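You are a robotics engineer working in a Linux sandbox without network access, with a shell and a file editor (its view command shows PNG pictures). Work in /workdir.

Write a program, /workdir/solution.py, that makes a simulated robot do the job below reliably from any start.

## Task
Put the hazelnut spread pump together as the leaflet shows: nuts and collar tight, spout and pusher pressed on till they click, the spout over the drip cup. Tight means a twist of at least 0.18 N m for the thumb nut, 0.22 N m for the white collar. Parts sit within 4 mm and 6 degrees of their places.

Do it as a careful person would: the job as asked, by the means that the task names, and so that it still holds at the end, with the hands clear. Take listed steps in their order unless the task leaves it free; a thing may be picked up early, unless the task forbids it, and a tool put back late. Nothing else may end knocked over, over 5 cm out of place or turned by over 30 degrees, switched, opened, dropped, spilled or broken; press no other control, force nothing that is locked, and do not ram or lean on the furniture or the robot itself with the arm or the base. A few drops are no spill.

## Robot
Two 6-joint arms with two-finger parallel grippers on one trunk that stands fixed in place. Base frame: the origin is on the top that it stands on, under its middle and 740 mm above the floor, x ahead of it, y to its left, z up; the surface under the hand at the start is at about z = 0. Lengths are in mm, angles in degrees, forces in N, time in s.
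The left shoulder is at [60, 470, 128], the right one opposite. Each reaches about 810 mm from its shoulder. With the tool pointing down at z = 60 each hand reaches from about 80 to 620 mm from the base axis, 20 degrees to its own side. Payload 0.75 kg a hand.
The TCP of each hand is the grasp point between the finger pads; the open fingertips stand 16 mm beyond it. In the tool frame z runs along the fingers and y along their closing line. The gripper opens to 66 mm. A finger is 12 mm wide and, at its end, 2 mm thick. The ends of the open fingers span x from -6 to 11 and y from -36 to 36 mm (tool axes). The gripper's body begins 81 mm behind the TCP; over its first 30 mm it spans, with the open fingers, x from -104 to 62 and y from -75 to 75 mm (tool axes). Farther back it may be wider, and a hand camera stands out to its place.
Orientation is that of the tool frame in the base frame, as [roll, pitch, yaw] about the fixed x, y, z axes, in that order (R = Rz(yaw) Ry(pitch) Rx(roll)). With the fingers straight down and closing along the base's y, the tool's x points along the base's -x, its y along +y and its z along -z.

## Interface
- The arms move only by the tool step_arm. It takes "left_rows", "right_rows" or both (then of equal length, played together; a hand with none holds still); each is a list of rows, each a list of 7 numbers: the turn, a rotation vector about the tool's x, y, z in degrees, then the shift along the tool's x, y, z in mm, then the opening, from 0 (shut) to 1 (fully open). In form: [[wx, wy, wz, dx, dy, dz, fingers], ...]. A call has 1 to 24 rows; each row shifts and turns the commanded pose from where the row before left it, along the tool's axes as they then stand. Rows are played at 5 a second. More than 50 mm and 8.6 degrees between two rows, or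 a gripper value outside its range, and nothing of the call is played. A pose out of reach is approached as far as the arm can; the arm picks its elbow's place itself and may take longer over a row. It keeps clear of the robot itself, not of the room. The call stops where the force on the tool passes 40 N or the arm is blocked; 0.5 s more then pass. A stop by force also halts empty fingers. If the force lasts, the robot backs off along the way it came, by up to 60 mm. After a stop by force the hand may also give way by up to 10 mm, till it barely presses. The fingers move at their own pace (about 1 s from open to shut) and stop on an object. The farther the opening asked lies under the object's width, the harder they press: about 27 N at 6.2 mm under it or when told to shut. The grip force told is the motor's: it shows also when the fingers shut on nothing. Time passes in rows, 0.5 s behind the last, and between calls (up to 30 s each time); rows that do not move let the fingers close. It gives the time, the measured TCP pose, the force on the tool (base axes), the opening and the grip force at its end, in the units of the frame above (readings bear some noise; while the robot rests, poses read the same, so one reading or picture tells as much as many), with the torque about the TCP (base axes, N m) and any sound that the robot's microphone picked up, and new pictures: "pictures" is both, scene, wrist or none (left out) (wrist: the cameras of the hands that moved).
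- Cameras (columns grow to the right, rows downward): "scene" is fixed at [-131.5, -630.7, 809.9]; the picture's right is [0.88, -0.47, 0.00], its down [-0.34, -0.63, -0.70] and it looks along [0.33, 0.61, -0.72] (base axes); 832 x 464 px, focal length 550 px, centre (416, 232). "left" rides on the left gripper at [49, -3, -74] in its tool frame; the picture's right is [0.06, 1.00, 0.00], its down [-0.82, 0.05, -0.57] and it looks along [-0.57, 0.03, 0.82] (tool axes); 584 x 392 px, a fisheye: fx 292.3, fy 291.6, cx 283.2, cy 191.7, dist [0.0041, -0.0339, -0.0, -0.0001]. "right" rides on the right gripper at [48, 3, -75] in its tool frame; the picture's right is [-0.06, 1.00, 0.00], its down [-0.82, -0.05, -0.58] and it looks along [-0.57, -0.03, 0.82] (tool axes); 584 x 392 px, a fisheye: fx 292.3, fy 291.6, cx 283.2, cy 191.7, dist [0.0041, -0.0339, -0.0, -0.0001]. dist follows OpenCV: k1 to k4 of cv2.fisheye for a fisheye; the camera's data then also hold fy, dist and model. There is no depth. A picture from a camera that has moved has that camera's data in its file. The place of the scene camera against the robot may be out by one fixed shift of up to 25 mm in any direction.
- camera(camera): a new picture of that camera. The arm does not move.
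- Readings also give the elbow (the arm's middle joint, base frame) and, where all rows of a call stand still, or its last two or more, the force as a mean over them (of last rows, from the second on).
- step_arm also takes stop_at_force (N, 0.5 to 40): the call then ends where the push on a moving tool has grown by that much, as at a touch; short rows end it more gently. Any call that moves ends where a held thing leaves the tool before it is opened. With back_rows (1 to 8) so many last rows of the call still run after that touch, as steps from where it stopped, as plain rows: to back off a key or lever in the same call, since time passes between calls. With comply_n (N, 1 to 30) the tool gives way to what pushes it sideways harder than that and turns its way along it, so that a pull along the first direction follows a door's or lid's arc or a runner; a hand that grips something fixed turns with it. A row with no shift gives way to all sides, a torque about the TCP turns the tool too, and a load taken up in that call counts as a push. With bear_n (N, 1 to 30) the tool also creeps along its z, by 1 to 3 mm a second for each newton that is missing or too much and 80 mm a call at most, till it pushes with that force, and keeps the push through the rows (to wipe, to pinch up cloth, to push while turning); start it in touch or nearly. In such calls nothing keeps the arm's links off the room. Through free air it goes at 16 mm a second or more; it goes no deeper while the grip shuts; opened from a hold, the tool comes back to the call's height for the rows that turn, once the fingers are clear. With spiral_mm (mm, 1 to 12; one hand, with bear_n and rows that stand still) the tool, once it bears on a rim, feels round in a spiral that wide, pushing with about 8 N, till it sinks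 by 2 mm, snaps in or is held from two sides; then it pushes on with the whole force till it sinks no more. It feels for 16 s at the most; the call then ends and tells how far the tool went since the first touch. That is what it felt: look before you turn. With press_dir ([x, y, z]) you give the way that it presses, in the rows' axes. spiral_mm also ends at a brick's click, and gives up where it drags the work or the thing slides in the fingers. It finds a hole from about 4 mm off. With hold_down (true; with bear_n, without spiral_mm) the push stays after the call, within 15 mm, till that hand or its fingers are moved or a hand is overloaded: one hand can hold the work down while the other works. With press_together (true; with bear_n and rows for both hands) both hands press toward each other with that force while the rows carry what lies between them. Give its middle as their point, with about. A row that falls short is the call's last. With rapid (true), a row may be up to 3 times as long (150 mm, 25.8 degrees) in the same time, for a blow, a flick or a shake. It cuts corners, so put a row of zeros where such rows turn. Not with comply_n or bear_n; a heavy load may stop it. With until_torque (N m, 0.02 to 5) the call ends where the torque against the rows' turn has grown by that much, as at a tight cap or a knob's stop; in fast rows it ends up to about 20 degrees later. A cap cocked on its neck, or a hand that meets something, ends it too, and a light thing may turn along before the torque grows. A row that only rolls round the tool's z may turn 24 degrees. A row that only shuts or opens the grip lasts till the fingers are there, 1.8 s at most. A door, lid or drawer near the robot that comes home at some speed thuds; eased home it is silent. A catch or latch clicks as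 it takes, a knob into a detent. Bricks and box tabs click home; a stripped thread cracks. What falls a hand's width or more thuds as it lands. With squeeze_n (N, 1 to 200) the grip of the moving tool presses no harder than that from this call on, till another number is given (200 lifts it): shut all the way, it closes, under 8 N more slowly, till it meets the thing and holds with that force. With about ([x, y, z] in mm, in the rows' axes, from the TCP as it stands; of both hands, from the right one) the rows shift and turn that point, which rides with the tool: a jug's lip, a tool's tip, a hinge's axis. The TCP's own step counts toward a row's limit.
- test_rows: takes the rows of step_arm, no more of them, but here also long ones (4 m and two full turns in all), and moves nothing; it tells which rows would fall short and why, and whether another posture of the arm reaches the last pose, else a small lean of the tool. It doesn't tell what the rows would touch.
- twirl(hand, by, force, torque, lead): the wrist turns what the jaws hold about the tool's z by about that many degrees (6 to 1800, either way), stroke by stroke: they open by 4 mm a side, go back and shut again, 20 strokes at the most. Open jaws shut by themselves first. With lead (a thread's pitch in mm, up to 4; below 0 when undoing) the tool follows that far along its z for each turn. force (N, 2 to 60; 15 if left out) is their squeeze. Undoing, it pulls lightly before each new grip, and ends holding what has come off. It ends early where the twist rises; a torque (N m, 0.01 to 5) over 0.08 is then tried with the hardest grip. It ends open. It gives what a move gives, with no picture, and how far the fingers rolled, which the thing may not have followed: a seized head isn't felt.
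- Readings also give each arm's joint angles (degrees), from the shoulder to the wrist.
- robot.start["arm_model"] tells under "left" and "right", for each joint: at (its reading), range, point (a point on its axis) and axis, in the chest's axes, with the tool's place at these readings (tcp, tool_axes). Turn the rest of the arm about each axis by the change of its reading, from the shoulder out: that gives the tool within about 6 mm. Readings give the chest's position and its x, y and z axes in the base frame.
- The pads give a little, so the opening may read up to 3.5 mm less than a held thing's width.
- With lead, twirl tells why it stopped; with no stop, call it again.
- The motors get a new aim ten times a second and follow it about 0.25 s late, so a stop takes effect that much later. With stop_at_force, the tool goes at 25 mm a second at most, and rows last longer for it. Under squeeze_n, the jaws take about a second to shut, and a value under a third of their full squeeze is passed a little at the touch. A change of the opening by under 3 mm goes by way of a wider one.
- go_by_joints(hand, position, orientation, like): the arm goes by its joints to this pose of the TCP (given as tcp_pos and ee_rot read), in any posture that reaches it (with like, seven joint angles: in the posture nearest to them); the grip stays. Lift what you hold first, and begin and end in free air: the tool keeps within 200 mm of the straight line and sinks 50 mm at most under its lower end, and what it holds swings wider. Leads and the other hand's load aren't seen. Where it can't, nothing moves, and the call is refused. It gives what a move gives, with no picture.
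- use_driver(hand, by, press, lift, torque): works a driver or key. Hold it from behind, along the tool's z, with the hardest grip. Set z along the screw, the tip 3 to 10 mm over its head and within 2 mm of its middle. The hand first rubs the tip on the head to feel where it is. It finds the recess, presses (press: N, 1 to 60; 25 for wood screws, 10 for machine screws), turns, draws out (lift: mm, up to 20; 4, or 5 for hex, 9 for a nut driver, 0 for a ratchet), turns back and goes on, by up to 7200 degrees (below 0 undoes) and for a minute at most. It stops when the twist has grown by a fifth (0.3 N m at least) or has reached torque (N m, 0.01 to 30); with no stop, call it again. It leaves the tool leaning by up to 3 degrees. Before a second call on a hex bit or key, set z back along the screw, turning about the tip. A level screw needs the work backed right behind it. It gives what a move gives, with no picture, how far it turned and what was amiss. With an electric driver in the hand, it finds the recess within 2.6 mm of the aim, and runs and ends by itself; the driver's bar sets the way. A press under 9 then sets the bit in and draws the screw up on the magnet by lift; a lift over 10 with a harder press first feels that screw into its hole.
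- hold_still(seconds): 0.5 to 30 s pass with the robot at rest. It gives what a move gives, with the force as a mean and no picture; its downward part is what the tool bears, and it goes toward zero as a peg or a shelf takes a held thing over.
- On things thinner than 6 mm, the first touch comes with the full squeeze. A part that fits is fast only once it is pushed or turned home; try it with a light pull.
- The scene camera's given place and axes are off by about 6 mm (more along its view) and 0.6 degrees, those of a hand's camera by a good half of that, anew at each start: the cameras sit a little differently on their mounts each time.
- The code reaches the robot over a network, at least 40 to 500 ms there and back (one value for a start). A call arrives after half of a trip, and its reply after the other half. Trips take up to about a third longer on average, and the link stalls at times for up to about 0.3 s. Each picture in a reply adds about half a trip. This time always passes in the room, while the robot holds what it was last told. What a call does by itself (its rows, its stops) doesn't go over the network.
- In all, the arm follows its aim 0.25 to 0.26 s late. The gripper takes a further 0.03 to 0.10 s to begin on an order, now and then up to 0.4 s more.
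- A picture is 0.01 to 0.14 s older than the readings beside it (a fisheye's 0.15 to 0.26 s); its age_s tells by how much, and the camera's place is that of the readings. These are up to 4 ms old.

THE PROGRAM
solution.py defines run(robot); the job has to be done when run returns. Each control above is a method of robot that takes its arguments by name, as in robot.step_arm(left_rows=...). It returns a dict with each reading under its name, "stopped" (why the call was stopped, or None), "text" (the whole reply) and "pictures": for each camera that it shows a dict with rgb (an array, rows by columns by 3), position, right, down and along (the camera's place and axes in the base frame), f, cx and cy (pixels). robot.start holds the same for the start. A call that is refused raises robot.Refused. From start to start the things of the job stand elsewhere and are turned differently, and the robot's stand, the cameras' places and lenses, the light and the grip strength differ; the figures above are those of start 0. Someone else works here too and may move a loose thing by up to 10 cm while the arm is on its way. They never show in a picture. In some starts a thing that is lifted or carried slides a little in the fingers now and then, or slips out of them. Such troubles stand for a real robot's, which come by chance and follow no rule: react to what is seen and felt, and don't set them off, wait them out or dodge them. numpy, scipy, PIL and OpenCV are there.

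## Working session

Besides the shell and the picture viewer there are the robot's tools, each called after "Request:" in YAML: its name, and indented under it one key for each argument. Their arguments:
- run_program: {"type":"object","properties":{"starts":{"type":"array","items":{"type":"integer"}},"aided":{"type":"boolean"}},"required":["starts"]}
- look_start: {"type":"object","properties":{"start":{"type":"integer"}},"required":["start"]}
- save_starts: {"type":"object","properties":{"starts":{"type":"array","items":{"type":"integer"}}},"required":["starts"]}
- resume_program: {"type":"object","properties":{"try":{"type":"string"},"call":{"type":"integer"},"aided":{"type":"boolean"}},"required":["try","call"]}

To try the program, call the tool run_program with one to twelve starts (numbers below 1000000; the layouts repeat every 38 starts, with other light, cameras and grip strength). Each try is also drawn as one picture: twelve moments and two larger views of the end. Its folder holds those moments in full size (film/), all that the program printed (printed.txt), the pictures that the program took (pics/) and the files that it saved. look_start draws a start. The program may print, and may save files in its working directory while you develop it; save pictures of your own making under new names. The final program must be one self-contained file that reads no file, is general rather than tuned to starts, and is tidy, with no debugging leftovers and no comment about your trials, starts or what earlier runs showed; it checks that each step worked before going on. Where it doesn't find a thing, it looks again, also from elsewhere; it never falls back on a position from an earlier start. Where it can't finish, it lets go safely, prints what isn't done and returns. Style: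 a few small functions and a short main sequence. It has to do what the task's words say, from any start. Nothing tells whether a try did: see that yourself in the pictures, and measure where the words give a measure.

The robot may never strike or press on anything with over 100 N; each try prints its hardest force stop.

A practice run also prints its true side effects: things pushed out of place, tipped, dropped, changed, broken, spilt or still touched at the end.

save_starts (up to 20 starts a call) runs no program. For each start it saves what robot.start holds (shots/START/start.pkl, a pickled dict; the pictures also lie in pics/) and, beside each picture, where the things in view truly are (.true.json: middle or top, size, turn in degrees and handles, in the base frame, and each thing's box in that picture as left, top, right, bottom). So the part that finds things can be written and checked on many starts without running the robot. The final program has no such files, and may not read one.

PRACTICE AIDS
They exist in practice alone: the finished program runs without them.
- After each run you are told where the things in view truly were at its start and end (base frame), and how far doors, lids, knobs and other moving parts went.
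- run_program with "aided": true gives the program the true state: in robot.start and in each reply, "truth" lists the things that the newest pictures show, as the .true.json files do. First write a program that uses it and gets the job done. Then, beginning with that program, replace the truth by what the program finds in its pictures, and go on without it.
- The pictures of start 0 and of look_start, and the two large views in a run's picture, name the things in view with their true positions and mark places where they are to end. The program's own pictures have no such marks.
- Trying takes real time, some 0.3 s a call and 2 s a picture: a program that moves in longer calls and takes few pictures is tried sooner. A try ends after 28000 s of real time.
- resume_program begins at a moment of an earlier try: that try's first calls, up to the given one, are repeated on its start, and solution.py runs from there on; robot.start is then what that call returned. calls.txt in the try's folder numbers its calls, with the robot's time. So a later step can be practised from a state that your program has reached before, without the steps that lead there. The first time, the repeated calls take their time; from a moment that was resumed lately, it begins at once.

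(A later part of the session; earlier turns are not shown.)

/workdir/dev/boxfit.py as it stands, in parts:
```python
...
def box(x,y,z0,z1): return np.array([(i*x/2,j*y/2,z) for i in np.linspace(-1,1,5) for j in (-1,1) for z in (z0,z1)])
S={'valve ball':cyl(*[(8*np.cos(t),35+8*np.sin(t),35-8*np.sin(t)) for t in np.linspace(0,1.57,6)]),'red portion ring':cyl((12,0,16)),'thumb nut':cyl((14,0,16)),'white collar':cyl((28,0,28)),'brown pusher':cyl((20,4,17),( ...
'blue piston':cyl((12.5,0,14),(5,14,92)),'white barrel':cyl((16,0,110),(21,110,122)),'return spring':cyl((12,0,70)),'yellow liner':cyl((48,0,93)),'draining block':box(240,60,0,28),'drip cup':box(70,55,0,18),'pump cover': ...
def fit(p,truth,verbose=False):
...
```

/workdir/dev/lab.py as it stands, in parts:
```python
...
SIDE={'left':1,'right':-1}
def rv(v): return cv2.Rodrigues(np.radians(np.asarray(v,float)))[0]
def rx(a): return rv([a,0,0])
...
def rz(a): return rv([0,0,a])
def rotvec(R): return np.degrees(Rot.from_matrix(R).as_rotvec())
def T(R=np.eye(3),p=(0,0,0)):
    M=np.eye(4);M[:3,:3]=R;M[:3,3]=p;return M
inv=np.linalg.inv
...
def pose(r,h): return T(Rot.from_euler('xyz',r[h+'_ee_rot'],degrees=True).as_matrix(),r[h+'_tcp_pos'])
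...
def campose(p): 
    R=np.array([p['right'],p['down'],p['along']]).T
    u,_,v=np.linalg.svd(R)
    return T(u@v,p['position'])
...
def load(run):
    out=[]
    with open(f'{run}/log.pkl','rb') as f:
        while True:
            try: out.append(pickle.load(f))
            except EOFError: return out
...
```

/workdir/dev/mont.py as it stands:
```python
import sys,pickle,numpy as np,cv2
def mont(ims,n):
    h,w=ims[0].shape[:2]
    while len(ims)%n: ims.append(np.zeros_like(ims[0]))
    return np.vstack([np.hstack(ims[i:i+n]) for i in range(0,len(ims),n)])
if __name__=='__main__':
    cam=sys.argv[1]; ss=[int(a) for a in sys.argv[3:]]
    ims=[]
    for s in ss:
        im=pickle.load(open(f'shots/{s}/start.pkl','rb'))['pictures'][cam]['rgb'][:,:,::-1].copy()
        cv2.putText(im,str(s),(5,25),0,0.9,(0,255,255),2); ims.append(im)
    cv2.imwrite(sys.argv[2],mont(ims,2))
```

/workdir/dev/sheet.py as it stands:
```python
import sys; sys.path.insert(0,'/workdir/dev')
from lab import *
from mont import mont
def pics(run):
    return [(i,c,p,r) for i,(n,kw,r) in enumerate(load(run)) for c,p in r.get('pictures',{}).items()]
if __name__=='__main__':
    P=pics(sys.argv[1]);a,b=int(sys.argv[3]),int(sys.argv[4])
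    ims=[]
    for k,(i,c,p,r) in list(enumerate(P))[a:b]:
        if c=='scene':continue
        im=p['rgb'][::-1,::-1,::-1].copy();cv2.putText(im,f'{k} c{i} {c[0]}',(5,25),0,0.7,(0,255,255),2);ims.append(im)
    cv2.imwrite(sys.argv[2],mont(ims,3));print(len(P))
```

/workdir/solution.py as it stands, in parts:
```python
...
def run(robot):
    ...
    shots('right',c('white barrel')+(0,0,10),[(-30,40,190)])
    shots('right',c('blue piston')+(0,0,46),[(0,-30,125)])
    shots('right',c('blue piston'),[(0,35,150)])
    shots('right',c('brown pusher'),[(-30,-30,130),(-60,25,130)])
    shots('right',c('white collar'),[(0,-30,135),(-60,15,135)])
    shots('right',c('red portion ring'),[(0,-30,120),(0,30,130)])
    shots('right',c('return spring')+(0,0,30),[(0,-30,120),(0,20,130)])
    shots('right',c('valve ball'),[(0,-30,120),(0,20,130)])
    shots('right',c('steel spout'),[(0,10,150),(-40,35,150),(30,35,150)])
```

```bash
cd /workdir; cat > dev/vis0.py <<'E'
import sys; sys.path.insert(0,'/workdir/dev')
from lab import *
from scipy.optimize import least_squares
from scipy.ndimage import map_coordinates
np.set_printoptions(precision=1,suppress=True,linewidth=200)
def app(M,X): return X@M[:3,:3].T+M[:3,3]
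def proj(p,x):
    r=np.hypot(x[...,0],x[...,1])+1e-9;t=np.arctan2(r,x[...,2]);k=p['dist'];t=np.minimum(t,1.5)
    td=t*(1+k[0]*t**2+k[1]*t**4+k[2]*t**6+k[3]*t**8)
    return np.stack([p['f']*td*x[...,0]/r+p['cx']-.5*OFF,p['fy']*td*x[...,1]/r+p['cy']-.5*OFF],-1)
OFF=0
def ray(p,u):
    u=np.asarray(u,float);x=(u[...,0]-p['cx']+.5*OFF)/p['f'];y=(u[...,1]-p['cy']+.5*OFF)/p['fy'];td=np.hypot(x,y)+1e-9;t=td.copy();k=p['dist']
    for _ in range(8): t=td/(1+k[0]*t**2+k[1]*t**4+k[2]*t**6+k[3]*t**8)
    return np.stack([np.sin(t)*x/td,np.sin(t)*y/td,np.cos(t)],-1)
class Solid:
    def __init__(s,size,z0,z1,bore=0,at=(0,0,0),R=np.eye(3)):
        s.size,s.z0,s.z1,s.bore,s.at=size,z0,z1,bore,T(R,at)
    def edges(s,eye):
        P=[];D=[]
        def line(a,b,n=None):
            a,b=np.array(a,float),np.array(b,float);n=n or 24
            P.append(a+np.outer((np.arange(n)+.5)/n,b-a));D.append(np.tile((b-a)/n,(n,1)))
        def circle(r,z,n=36):
            a=np.arange(n)*2*np.pi/n
            P.append(np.c_[r*np.cos(a),r*np.sin(a),0*a+z]);D.append(np.c_[-np.sin(a),np.cos(a),0*a]*r*2*np.pi/n)
        if s.z0==s.z1 and np.isscalar(s.size):
            e=eye-(0,0,s.z0);d=np.linalg.norm(e);r=s.size;circle(r*np.sqrt(1-r*r/d/d),0)
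            R=Rot.align_vectors([e],[[0,0,1]])[0].as_matrix()
            return P[0]@R.T+e*r*r/d/d+(0,0,s.z0),D[0]@R.T
        if np.isscalar(s.size):
            r=s.size;a=np.arctan2(eye[1],eye[0]);b=np.arccos(min(1,r/np.hypot(*eye[:2])))
            for z in (s.z0,s.z1): circle(r,z)
            for t in (a-b,a+b): line((r*np.cos(t),r*np.sin(t),s.z0),(r*np.cos(t),r*np.sin(t),s.z1),12)
        else:
            x,y=s.size;c=[(x,y),(-x,y),(-x,-y),(x,-y)]
            for i in range(4):
                for z in (s.z0,s.z1): line((*c[i],z),(*c[i-1],z))
                line((*c[i],s.z0),(*c[i],s.z1),12)
        if s.bore:
            if np.isscalar(s.bore): circle(s.bore,s.z1,48)
            else:
                x,y=s.bore;c=[(x,y),(-x,y),(-x,-y),(x,-y)]
                for i in range(4): line((*c[i],s.z1),(*c[i-1],s.z1))
        return np.vstack(P),np.vstack(D)
    def hides(s,eye,X):
        d=X-eye;d=np.where(abs(d)<1e-9,1e-9,d);n=np.linalg.norm(d,axis=1)
        def slab(i,a,b):
            t=((a-eye[i])/d[:,i],(b-eye[i])/d[:,i]);return np.minimum(*t),np.maximum(*t)
        def span(size,e):
            if np.isscalar(size):
                a=(d[:,:2]**2).sum(1);b=d[:,:2]@eye[:2];q=b*b-a*(eye[:2]@eye[:2]-(size+e)**2);q=np.sqrt(np.maximum(q,0))
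                return (-b-q)/a,(-b+q)/a
            (a,b),(c,f)=slab(0,-size[0]-e,size[0]+e),slab(1,-size[1]-e,size[1]+e)
            return np.maximum(a,c),np.minimum(b,f)
        a,b=span(s.size,-.1);c,f=slab(2,s.z0+.1,s.z1-.1) if s.z1>s.z0 else slab(2,s.z0-.6*s.size,s.z0+.6*s.size)
        if s.z0==s.z1: a,b=span(s.size*.75,0)
        a,b=np.maximum(np.maximum(a,c),0),np.minimum(np.minimum(b,f),1-.3/n)
        hit=b>a+1e-6
        if s.bore:
            c,f=span(s.bore,.1);hit&=~((c<=a)&(f>=b))
        return hit
DIM=dict(hx=88,hy=66,hz=80,well=50,sx=68,sr=9,sz=100,pr=4,pz=127,tx=42,ty0=66,ty1=140,tz=8,tix=36,tiy=29,tiyc=104,
 lr=48,lri=46,lz=93,cx=88,cy=52,cz=6,br=21,bri=17,bz=24,chx=68,chr=5,
 tr=16,fr=21,fz=110,bore=13.5,bzz=122,hr=12.5,hz1=14,rr=5,rz=92,ringr=12,ringi=6.5,ringz=16,nr=13.7,ni=3.3,nz=16,colr=28,coli=7,colz=28,
 pur=20,puz0=4,puz1=17,spr=12,spz=70,cupx=35,cupy=27.5,cupz=18,hubr=13.5,hubz=26,pegr=5,pegz=37,tubr=6,tubz=17,tubl=104,spc=48,ballr=8,ballz=35,bkz=28)
def shapes(d):
    g=type('G',(),d);S=Solid
    return {'pump housing':[S((g.hx,g.hy),0,g.hz,g.well),*[S(r,a,b,0,(s*g.sx,0,0)) for s in (1,-1) for r,a,b in ((g.sr,g.hz,g.sz),(g.pr,g.sz,g.pz))],S((g.tx,(g.ty1-g.ty0)/2),0,g.tz,0,(0,-(g.ty1+g.ty0)/2,0)),S((g.tix,g.tiy),g.tz-.21,g.tz,0,(0,-g.tiyc,0))],
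    'yellow liner':[S(g.lr,0,g.lz,g.lri)],
    'pump cover':[S((g.cx,g.cy),0,g.cz),S(g.br,g.cz,g.bz,g.bri),*[S(g.chr,g.cz-.21,g.cz,0,(s*g.chx,0,0)) for s in (1,-1)]],
    'white barrel':[S(g.tr,0,g.fz),S(g.fr,g.fz,g.bzz,g.bore)],
    'blue piston':[S(g.hr,0,g.hz1),S(g.rr,g.hz1,g.rz)],
    'red portion ring':[S(g.ringr,0,g.ringz,g.ringi)],'thumb nut':[S(g.nr,0,g.nz,g.ni)],'white collar':[S(g.colr,0,g.colz,g.coli)],
    'brown pusher':[S(g.pur,g.puz0,g.puz1)],'return spring':[S(g.spr,0,g.spz)],'drip cup':[S((g.cupx,g.cupy),0,g.cupz)],
    'steel spout':[S(g.hubr,0,g.hubz),S(g.pegr,g.hubz,g.pegz),S(g.tubr,g.hubr,g.tubl,0,(0,0,g.tubz),rx(90))],
    'valve ball':[S(g.ballr,g.ballz,g.ballz)],'draining block':[S((120,30),0,g.bkz)]}
def frame(t,d=DIM):
    M=T(rz(t['yaw']),(*t['centre'][:2],0))
    if t['name']=='pump housing': M=M@T(p=(0,(d['ty1']-d['hy'])/2,0))
    if t['name']=='steel spout': M=M@T(p=(0,d['spc'],0))
    return M
def samples(scene,C):
    """scene: list of (solids,M). world points, tangents, owner"""
    P=[];D=[];O=[]
    for k,(S,M) in enumerate(scene):
        for s in S:
            A=M@s.at;p,d=s.edges(app(inv(A),C[:3,3]));P.append(app(A,p));D.append(d@A[:3,:3].T);O.append(np.full(len(p),k))
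    return np.vstack(P),np.vstack(D),np.concatenate(O)
def visible(scene,C,P):
    v=np.ones(len(P),bool)
    for S,M in scene:
        for s in S:
            A=inv(M@s.at);v&=~s.hides(app(A,C[:3,3]),app(A,P))
    return v
def fingermask(ps):
    g=np.array([p['rgb'].astype(np.float32) for p in ps]);m=np.median(g,0)
    k=((m.max(2)<85)&(m[...,2]-m[...,0]<14)).astype(np.uint8)
    k=cv2.morphologyEx(k,cv2.MORPH_CLOSE,np.ones((9,9)))
    return cv2.dilate(k,np.ones((7,7)))==0
def prep(p):
    im=cv2.GaussianBlur(cv2.cvtColor(p['rgb'].astype(np.float32)/255,cv2.COLOR_RGB2Lab),(0,0),.6)
    return cv2.Sobel(im,cv2.CV_32F,1,0)/8,cv2.Sobel(im,cv2.CV_32F,0,1)/8
def strength(G,u,n):
    mx,my=u[...,0].astype(np.float32),u[...,1].astype(np.float32)
    gx,gy=[cv2.remap(g,mx,my,cv2.INTER_LINEAR) for g in G]
    a=np.linalg.norm(gx*n[...,0,None]+gy*n[...,1,None],axis=-1);b=np.linalg.norm(gx*n[...,1,None]-gy*n[...,0,None],axis=-1)
    return np.maximum(a-b,0)
def view(p,scene,C,mask):
    P,D,O=samples(scene,C);Ci=inv(C);x=app(Ci,P);u=proj(p,x);t=proj(p,app(Ci,P+D*.01))-u;L=np.linalg.norm(t,axis=1)+1e-9
    n=np.c_[-t[:,1],t[:,0]]/L[:,None]
    k=(u[:,0]>3)&(u[:,0]<580)&(u[:,1]>3)&(u[:,1]<388)&(x[:,2]>20)
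    k[k]=mask[u[k,1].astype(int),u[k,0].astype(int)];k[k]=visible(scene,C,P[k])
    return np.flatnonzero(k),P[k],u[k],n[k],np.minimum(L[k]*100/3,1.5),O[k]
def match(G,u,n,sig):
    t=np.arange(-3*sig,3*sig+.01,.5 if sig>1 else .25)
    g=strength(G,u[:,None]+t[None,:,None]*n[:,None],n[:,None])
    sc=g/(g+6)*np.exp(-t*t/(2*sig*sig*2))
    sc[:,1:-1]*=(g[:,1:-1]>=g[:,:-2])&(g[:,1:-1]>=g[:,2:]);sc[:,[0,-1]]=0
    j=np.clip(sc.argmax(1),1,len(t)-2);i=np.arange(len(u))
    w=g**4*(abs(t[None]-t[j][:,None])<1.3)+1e-12
    return (w*t).sum(1)/w.sum(1),(g[i,j]/(g[i,j]+2))**2*(sc[i,j]>0)
def fitcam(p,G,scene,C,mask,sigs=(6,4,3,2,1.5,1,1),C0=None):
    C0=C if C0 is None else C0
    for sig in sigs:
        _,P,u,n,w,O=view(p,scene,C,mask)
        if len(P)<10: break
        d,q=match(G,u,n,sig);w=w*q;x0=app(inv(C),P)
        J=np.stack([((proj(p,app(inv(T(rv(e[:3]),e[3:])),x0))-u)*n).sum(1)/.01 for e in np.eye(6)*.01],1)
        x=np.zeros(6);E=inv(C)@C0;e0=np.r_[rotvec(E[:3,:3]),E[:3,3]];W0=np.diag([.5]*3+[.02]*3)
        for _ in range(6):
            r=d-J@x;ww=w/(1+(r/(.4*sig))**2)**2
            H=(J.T*ww)@J;x=np.linalg.solve(H+W0,(J.T*ww)@d+W0@e0)
        C=C@T(rv(x[:3]),x[3:])
    return C,(ww.sum() if len(P)>=10 else 0),np.sqrt(np.diag(inv(H+W0))) if len(P)>=10 else np.ones(6)*99
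def score(p,G,scene,C,mask):
    _,P,u,n,w,O=view(p,scene,C,mask)
    if len(P)<10: return 0
    g=strength(G,u[:,None],n[:,None])[:,0];return (w*g/(g+2)).sum()/(w.sum()+30)
def coarse(p,G,scene,C,mask,span=10):
    _,P,u,n,w,O=view(p,scene,C,mask|True);x0=app(inv(C),P)
    Gs=[cv2.GaussianBlur(g,(0,0),1.5) for g in G];out=[]
    for a in np.arange(-span,span+.1,.6):
        for c in (-4,-2,0,2,4):
            Rs=[rv([a,b,c]) for b in np.arange(-span,span+.1,.6)]
            U=proj(p,np.array([x0@R for R in Rs]));g=strength(Gs,U,n[None]);ui=np.clip(U,0,(583,391)).astype(int)
            s=(w*g/(g+2)*mask[ui[...,1],ui[...,0]]).sum(1);j=s.argmax();out.append((s[j],Rs[j]))
    out.sort(key=lambda o:-o[0])
    c=[fitcam(p,G,scene,C@T(R),mask,C0=C) for s,R in out[:8]]
    return max(c,key=lambda c:c[1])
def draw(p,scene,C,mask,z=2):
    im=cv2.resize(p['rgb'][...,::-1],None,fx=z,fy=z,interpolation=cv2.INTER_CUBIC)
    _,P,u,n,w,O=view(p,scene,C,mask)
    for a in np.round((u+.5)*z-.5).astype(int): cv2.circle(im,tuple(map(int,a)),1 if z>2 else 0,(0,255,0),-1)
    return im[::-1,::-1].copy()
E
cat > dev/fit1.py <<'E'
from vis0 import *
from sheet import pics
from mont import mont
P=[x for x in pics(sys.argv[1]) if x[1]!='scene']
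masks={h:fingermask([p for i,c,p,r in P if c==h]) for h in SIDE}
known={}
out=[];ims=[]
for i,c,p,r in P:
    for t in r['truth']:
        if t['name']!='thumb nut': known[t['name']]=t
        else: known[tuple(t['centre'])]=t
    S=shapes(DIM);scene=[(S[t['name']],frame(t)) for t in known.values() if t['name'] in S]
    G=prep(p);C,n,sd=coarse(p,G,scene,campose(p),masks[c])
    M=pose(r,c);Mt=C@inv(campose(p))@M;D=inv(M)@Mt
    print(i,c[0],round(n),round(score(p,G,scene,C,masks[c]),2),'rot',rotvec(D[:3,:3]),'dp',D[:3,3],'sd',sd)
    out.append(dict(i=i,h=c,p=p,r={k:v for k,v in r.items() if k!='pictures'},C=C,things=list(known.values()),mask=masks[c]))
    ims.append(draw(p,scene,C,masks[c],1))
pickle.dump(out,open(sys.argv[1]+'/fit.pkl','wb'))
cv2.imwrite('pics/a.png',mont(ims[2:11],3))
E
cd dev; time python3 fit1.py ../runs/005_start0 2>&1 | tail -40; mv pics/a.png ../pics 2>/dev/null; cd ..; sed -i "s#'pics/a.png'#'/workdir/pics/a.png'#" dev/fit1.py
```

```text
0 r 196 0.61 rot [-0.7  2.8  1.6] dp [-1.7 -4.4  4.5] sd [0.1 0.1 0.  0.5 0.7 0.4]
0 l 176 0.63 rot [ 2.8 -0.1 -3. ] dp [ 4.1 -1.  -5.9] sd [0.2 0.1 0.  0.7 0.8 0.5]
6 l 197 0.57 rot [ 1.9 -1.7 -3.3] dp [-4.5 -3.1 -4.5] sd [0.1 0.1 0.1 0.5 0.4 0.2]
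9 l 152 0.56 rot [ 2.   0.3 -3.6] dp [ 0.7 -5.3 -6. ] sd [0.1 0.1 0.1 0.5 0.6 0.3]
12 l 160 0.57 rot [-0.4 -2.7 -4.2] dp [-4.9  2.9 -6.5] sd [0.1 0.1 0.1 0.5 0.4 0.3]
15 l 232 0.63 rot [ 2.2 -2.2 -2.2] dp [-3.5 -0.6 -3.1] sd [0.1 0.1 0.  0.5 0.6 0.3]
18 l 248 0.57 rot [-1.  -2.8 -3.6] dp [-9.1  3.9 -4.7] sd [0.  0.1 0.  0.3 0.2 0.1]
21 l 121 0.62 rot [ 2.3 -1.2 -2.2] dp [-6.  -0.7 -1.8] sd [0.1 0.1 0.  0.3 0.4 0.3]
24 l 146 0.58 rot [ 1.9 -1.5 -3.9] dp [-5.2 -1.1 -5.6] sd [0.1 0.1 0.1 0.4 0.4 0.3]
27 l 85 0.59 rot [ 1.7  1.8 -3.2] dp [ 5.1  1.7 -6. ] sd [0.1 0.1 0.1 0.5 0.5 0.3]
30 l 40 0.51 rot [ 0.8 -0.1 -3.6] dp [-1.9 -2.2 -6.4] sd [0.4 0.3 0.1 0.8 1.1 0.5]
33 l 43 0.47 rot [ 0.5  0.  -4.5] dp [ -1.7  -1.6 -11.6] sd [0.4 0.2 0.1 0.5 1.  0.4]
36 l 28 0.4 rot [ 0.6 -1.4 -3.7] dp [ -6.3   6.1 -11.2] sd [0.4 0.5 0.2 1.7 1.4 0.4]
39 l 40 0.46 rot [ 1.6 -1.4 -0.5] dp [-8.  -2.5 -8.5] sd [0.7 0.6 0.5 1.1 1.6 1.1]
42 l 82 0.58 rot [ 1.9 -0.9 -3.9] dp [-4.6 -1.7 -7.5] sd [0.1 0.1 0.1 0.4 0.2 0.2]
45 l 80 0.53 rot [ 1.5  1.7 -4.2] dp [ 6.6  0.5 -8.5] sd [0.1 0.1 0.1 0.3 0.3 0.4]
48 l 80 0.55 rot [ 2.9 -1.9 -2.2] dp [-6.1 -3.4 -6. ] sd [0.1 0.1 0.1 0.5 0.5 0.3]
51 l 136 0.49 rot [ 2.5  1.9 -3.8] dp [ 2.3 -4.  -9.4] sd [0.1 0.1 0.1 0.3 0.4 0.2]
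54 l 112 0.59 rot [ 0.6 -2.2 -4.7] dp [-7.1 -1.3 -8.6] sd [0.1 0.1 0.1 0.4 0.2 0.3]
60 r 190 0.59 rot [-2.7  1.4  2.5] dp [ 5.7 -1.7  0.2] sd [0.  0.1 0.  0.2 0.2 0.3]
63 r 133 0.52 rot [1.4 1.5 3.7] dp [ -1.7 -13.3   6.4] sd [0.1 0.1 0.1 0.4 0.4 0.3]
66 r 94 0.61 rot [-2.6  1.8  1.6] dp [3.6 0.7 3.2] sd [0.1 0.1 0.1 0.4 0.4 0.3]
69 r 145 0.54 rot [-0.2  1.   4.2] dp [ 5.1 -3.7  2.9] sd [0.  0.1 0.1 0.2 0.2 0.2]
72 r 51 0.54 rot [-2.   2.4  2.5] dp [2.3 1.1 0.3] sd [0.2 0.3 0.1 0.6 0.5 0.4]
75 r 52 0.41 rot [1.2 1.2 3. ] dp [  1.9 -10.5  -1.5] sd [0.1 0.2 0.1 0.5 0.5 0.4]
78 r 46 0.6 rot [-1.5  3.1  3. ] dp [ 3.9  3.8 -2.6] sd [0.3 0.2 0.1 0.5 0.7 0.6]
81 r 84 0.54 rot [1.9 1.4 3. ] dp [-2.6 -8.2 -1.2] sd [0.1 0.1 0.1 0.4 0.5 0.3]
84 r 70 0.65 rot [-2.5  0.9  1.9] dp [8.1 2.2 5.1] sd [0.3 0.3 0.1 0.9 0.9 0.9]
87 r 82 0.59 rot [-1.   1.1  3.9] dp [ 8.5 -2.  -0.6] sd [0.1 0.1 0.1 0.4 0.4 0.6]
90 r 86 0.57 rot [-1.9  1.   2.1] dp [ 2.4  5.6 -2.4] sd [0.2 0.2 0.1 0.7 0.6 0.7]
93 r 89 0.56 rot [-2.   1.2  2.7] dp [-1.5  3.8  4.7] sd [0.1 0.1 0.1 0.5 0.4 0.6]
96 r 94 0.54 rot [-2.9  1.   1.7] dp [0.9 2.1 1.8] sd [0.2 0.2 0.1 0.6 0.6 0.4]
99 r 101 0.51 rot [-1.5  1.   3.8] dp [1.3 0.9 3.5] sd [0.2 0.1 0.1 0.5 0.7 0.5]
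102 r 44 0.44 rot [-0.6  0.7  2.2] dp [0.5 0.  4. ] sd [0.3 0.3 0.2 1.1 0.6 0.6]
105 r 22 0.38 rot [-0.1  0.7  1.4] dp [-0.4 -8.7  6.9] sd [0.5 0.9 0.3 2.2 1.1 1.5]
108 r 59 0.47 rot [-1.6 -1.7  3.2] dp [-1.6 -1.8 -0.6] sd [0.3 0.2 0.1 0.5 0.7 0.6]
real	2m26.131s
user	2m25.358s
sys	0m0.825s
```

```bash
cd /workdir; cat > dev/show1.py <<'E'
from vis0 import *
from mont import mont
import json,os
F=pickle.load(open(sys.argv[1],'rb'));d=dict(DIM)
if os.path.exists('/workdir/dev/dim.json'): d.update(json.load(open('/workdir/dev/dim.json')))
S=shapes(d);ims=[]
for k in map(int,sys.argv[2:]):
    f=[f for f in F if f['i']==k][0];scene=[(S[t['name']],f['frames'][j] if 'frames' in f else frame(t,d)) for j,t in enumerate(f['things']) if t['name'] in S]
    ims.append(draw(f['p'],scene,f['C'],f['mask'],3)[200:1000,450:1300])
cv2.imwrite('/workdir/pics/a.png',mont(ims,2))
E
cd dev; python3 show1.py ../runs/005_start0/fit.pkl 6 9 12 51
```

```text
(no output)
```

View /workdir/pics/a.png

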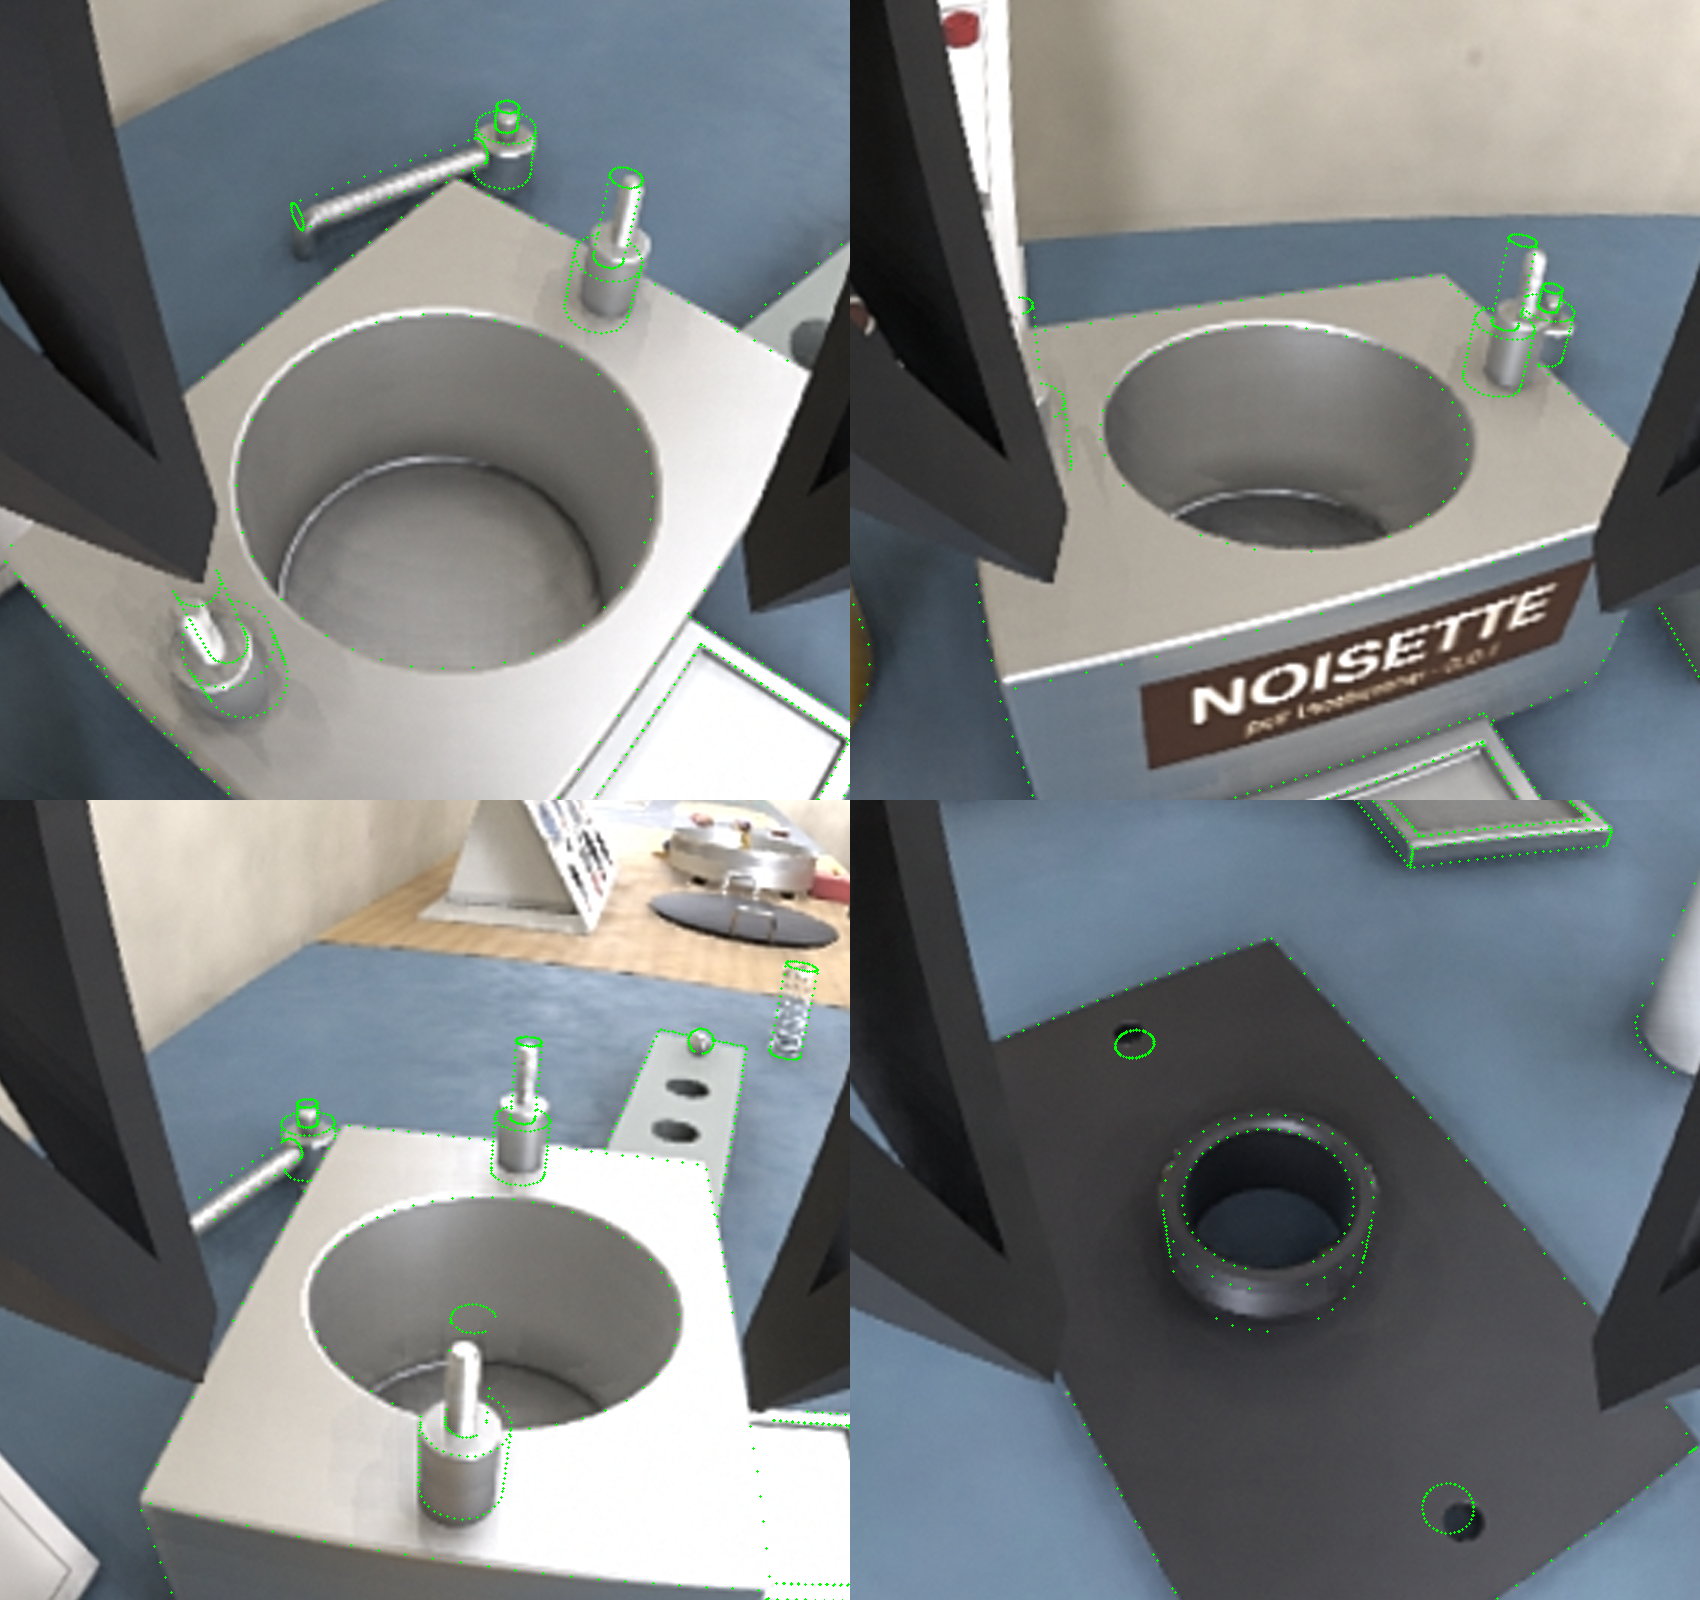

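```bash
cd /workdir/dev; cat > bundle0.py <<'E'
from vis0 import *
import json,os
F=pickle.load(open(sys.argv[1]+'/fit.pkl','rb'));d=dict(DIM)
if os.path.exists('dim.json'): d.update(json.load(open('dim.json')))
else: d.update(sx=72,sr=8,sz=101,pr=3,pz=126,chx=72,chr=3.8,tr=15.5,tubz=15,tubr=5.5,tubl=108,ty0=60)
fixed={'ty0','cx','cy','hx','ballz','spr','spz','cupx','cupy','cupz','puz0','puz1','tubl','spc'}
keys=[k for k in d if k not in fixed]
TH={}
for f in F:
    f['things']=[t for t in f['things'] if t['name'] in shapes(d)]
    for t in f['things']: TH.setdefault((t['name'],tuple(t['centre'])),[len(TH),frame(t,d),frame(t,d)])
    f['G']=prep(f['p'])
nk=len(keys);nt=3*len(TH);N=nk+nt+6*len(F);d0=dict(d)
for sig in (3,2,1.5,1,1,1):
    H=np.zeros((N,N));b=np.zeros(N);tot=[]
    SS=[shapes({**d,k:d[k]+.01}) for k in keys];S=shapes(d)
    for fi,f in enumerate(F):
        th=[TH[(t['name'],tuple(t['centre']))] for t in f['things']];p=f['p'];C=f['C']
        scene=[(S[t['name']],x[1]) for t,x in zip(f['things'],th)]
        idx,P,u,n,w,O=view(p,scene,C,f['mask']);dd,q=match(f['G'],u,n,sig);w=w*q/(1+(dd/(.5*sig))**2)**2
        w*=np.array([.1 if f['things'][o]['name'] in('return spring','drip cup','brown pusher') else 1 for o in O])
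        J=np.zeros((len(P),N));Ci=inv(C);ch=lambda X:((proj(p,app(Ci,X))-u)*n).sum(1)/.01
        for j,e in enumerate(np.eye(6)*.01): J[:,nk+nt+6*fi+j]=ch(app(C@inv(T(rv(e[:3]),e[3:]))@Ci,P))
        off=0
        for o,(t,x) in enumerate(zip(f['things'],th)):
            m=O==o;own=samples([scene[o]],C)[0]
            if m.any():
                for j,e in enumerate(np.eye(3)*.01): J[m,nk+3*x[0]+j]=ch(app(x[1]@T(rz(e[2]),(e[0],e[1],0))@inv(x[1]),P))[m]
                for j,S2 in enumerate(SS):
                    if any(not(np.all(a.size==c.size) and a.z0==c.z0 and a.z1==c.z1 and a.bore==c.bore and np.all(a.at==c.at)) for a,c in zip(S2[t['name']],S[t['name']])):
                        X=P.copy();X[m]=samples([(S2[t['name']],x[1])],C)[0][idx[m]-off];J[m,j]=ch(X)[m]
            off+=len(own)
        H+=(J.T*w)@J;b+=(J.T*w)@dd;tot.append(((w*dd*dd).sum(),w.sum()))
    H[np.diag_indices(N)]+=1e-2
    for j,k in enumerate(keys): H[j,j]+=.05;b[j]+=.05*(d0[k]-d[k])
    for k,(j,M,M0) in TH.items():
        E=inv(M)@M0;e=np.r_[E[:2,3],rotvec(E[:3,:3])[2]];W=np.array([8,8,8.])*(.02 if k[0] in('pump housing','steel spout') else 1)
        H[nk+3*j:nk+3*j+3,nk+3*j:nk+3*j+3]+=np.diag(W);b[nk+3*j:nk+3*j+3]+=W*e
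    x=np.linalg.solve(H,b)
    for j,k in enumerate(keys): d[k]+=x[j]
    for k,v in TH.items(): e=x[nk+3*v[0]:][:3];v[1]=v[1]@T(rz(e[2]),(e[0],e[1],0))
    for fi,f in enumerate(F): e=x[nk+nt+6*fi:][:6];f['C']=f['C']@T(rv(e[:3]),e[3:])
    t=np.sum(tot,0);print(sig,np.sqrt(t[0]/t[1]),t[1])
print({k:round(float(v),2) for k,v in d.items()})
for k,(j,M,M0) in TH.items(): E=inv(M0)@M;print(k[0],E[:2,3],rotvec(E[:3,:3])[2].round(2),end='; ')
json.dump(d,open('dim.json','w'))
for f in F:
    f['frames']=[TH[(t['name'],tuple(t['centre']))][1] for t in f['things']];del f['G']
pickle.dump(F,open(sys.argv[1]+'/fit2.pkl','wb'))
E
export OMP_NUM_THREADS=1 OPENBLAS_NUM_THREADS=1; time python3 bundle0.py ../runs/005_start0; python3 show1.py ../runs/005_start0/fit2.pkl 63 69 75 105
```

```text
3 0.6496525676586336 6326.626187303504
2 0.43508610940675674 6197.3912622705
1.5 0.3425337659284346 5772.024037203038
1 0.2523511880929328 4921.087732805569
1 0.24528191675690064 5049.506549418972
1 0.24086478839560707 5133.476697158941
{'hx': 88.0, 'hy': 65.69, 'hz': 81.79, 'well': 50.46, 'sx': 72.15, 'sr': 7.93, 'sz': 104.31, 'pr': 2.61, 'pz': 126.35, 'tx': 42.04, 'ty0': 60.0, 'ty1': 140.37, 'tz': 8.27, 'tix': 36.53, 'tiy': 29.18, 'tiyc': 103.63, 'lr': 48.75, 'lri': 46.91, 'lz': 92.63, 'cx': 88.0, 'cy': 52.0, 'cz': 5.22, 'br': 20.54, 'bri': 16.83, 'bz': 22.82, 'chx': 71.76, 'chr': 3.61, 'tr': 16.07, 'fr': 20.8, 'fz': 107.21, 'bore': 13.73, 'bzz': 121.14, 'hr': 12.14, 'hz1': 16.7, 'rr': 5.76, 'rz': 90.81, 'ringr': 11.86, 'ringi': 6.28, 'ringz': 15.18, 'nr': 13.66, 'ni': 3.29, 'nz': 14.74, 'colr': 26.92, 'coli': 6.48, 'colz': 27.12, 'pur': 19.8, 'puz0': 4.0, 'puz1': 17.0, 'spr': 12.0, 'spz': 70.0, 'cupx': 35.0, 'cupy': 27.5, 'cupz': 18.0, 'hubr': 13.37, 'hubz': 24.96, 'pegr': 4.8, 'pegz': 36.65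, 'tubr': 3.78, 'tubz': 14.67, 'tubl': 108.0, 'spc': 48.0, 'ballr': 7.43, 'ballz': 35.0, 'bkz': 27.23}
pump housing [-0.   0.2] -0.29; yellow liner [ 0.2 -0.5] 0.0; pump cover [-0.1 -0.3] 0.18; white barrel [ 0.1 -0. ] 0.0; valve ball [-0.  -0.1] 0.0; return spring [-0. -0.] 0.0; blue piston [ 0.2 -0.1] -0.0; red portion ring [-0.2 -0. ] -0.0; drip cup [ 0.  -0.1] 0.0; thumb nut [-0.1 -0.1] -0.0; thumb nut [-0.1 -0.3] 0.0; white collar [-0.   0.1] -0.0; steel spout [-0.1  1. ] -0.4; brown pusher [-0.1  0.1] -0.0; draining block [ 0.2 -0.2] 0.2; drip cup [ 0. -0.] -0.0; 
real	0m37.355s
user	0m36.261s
sys	0m0.645s
```

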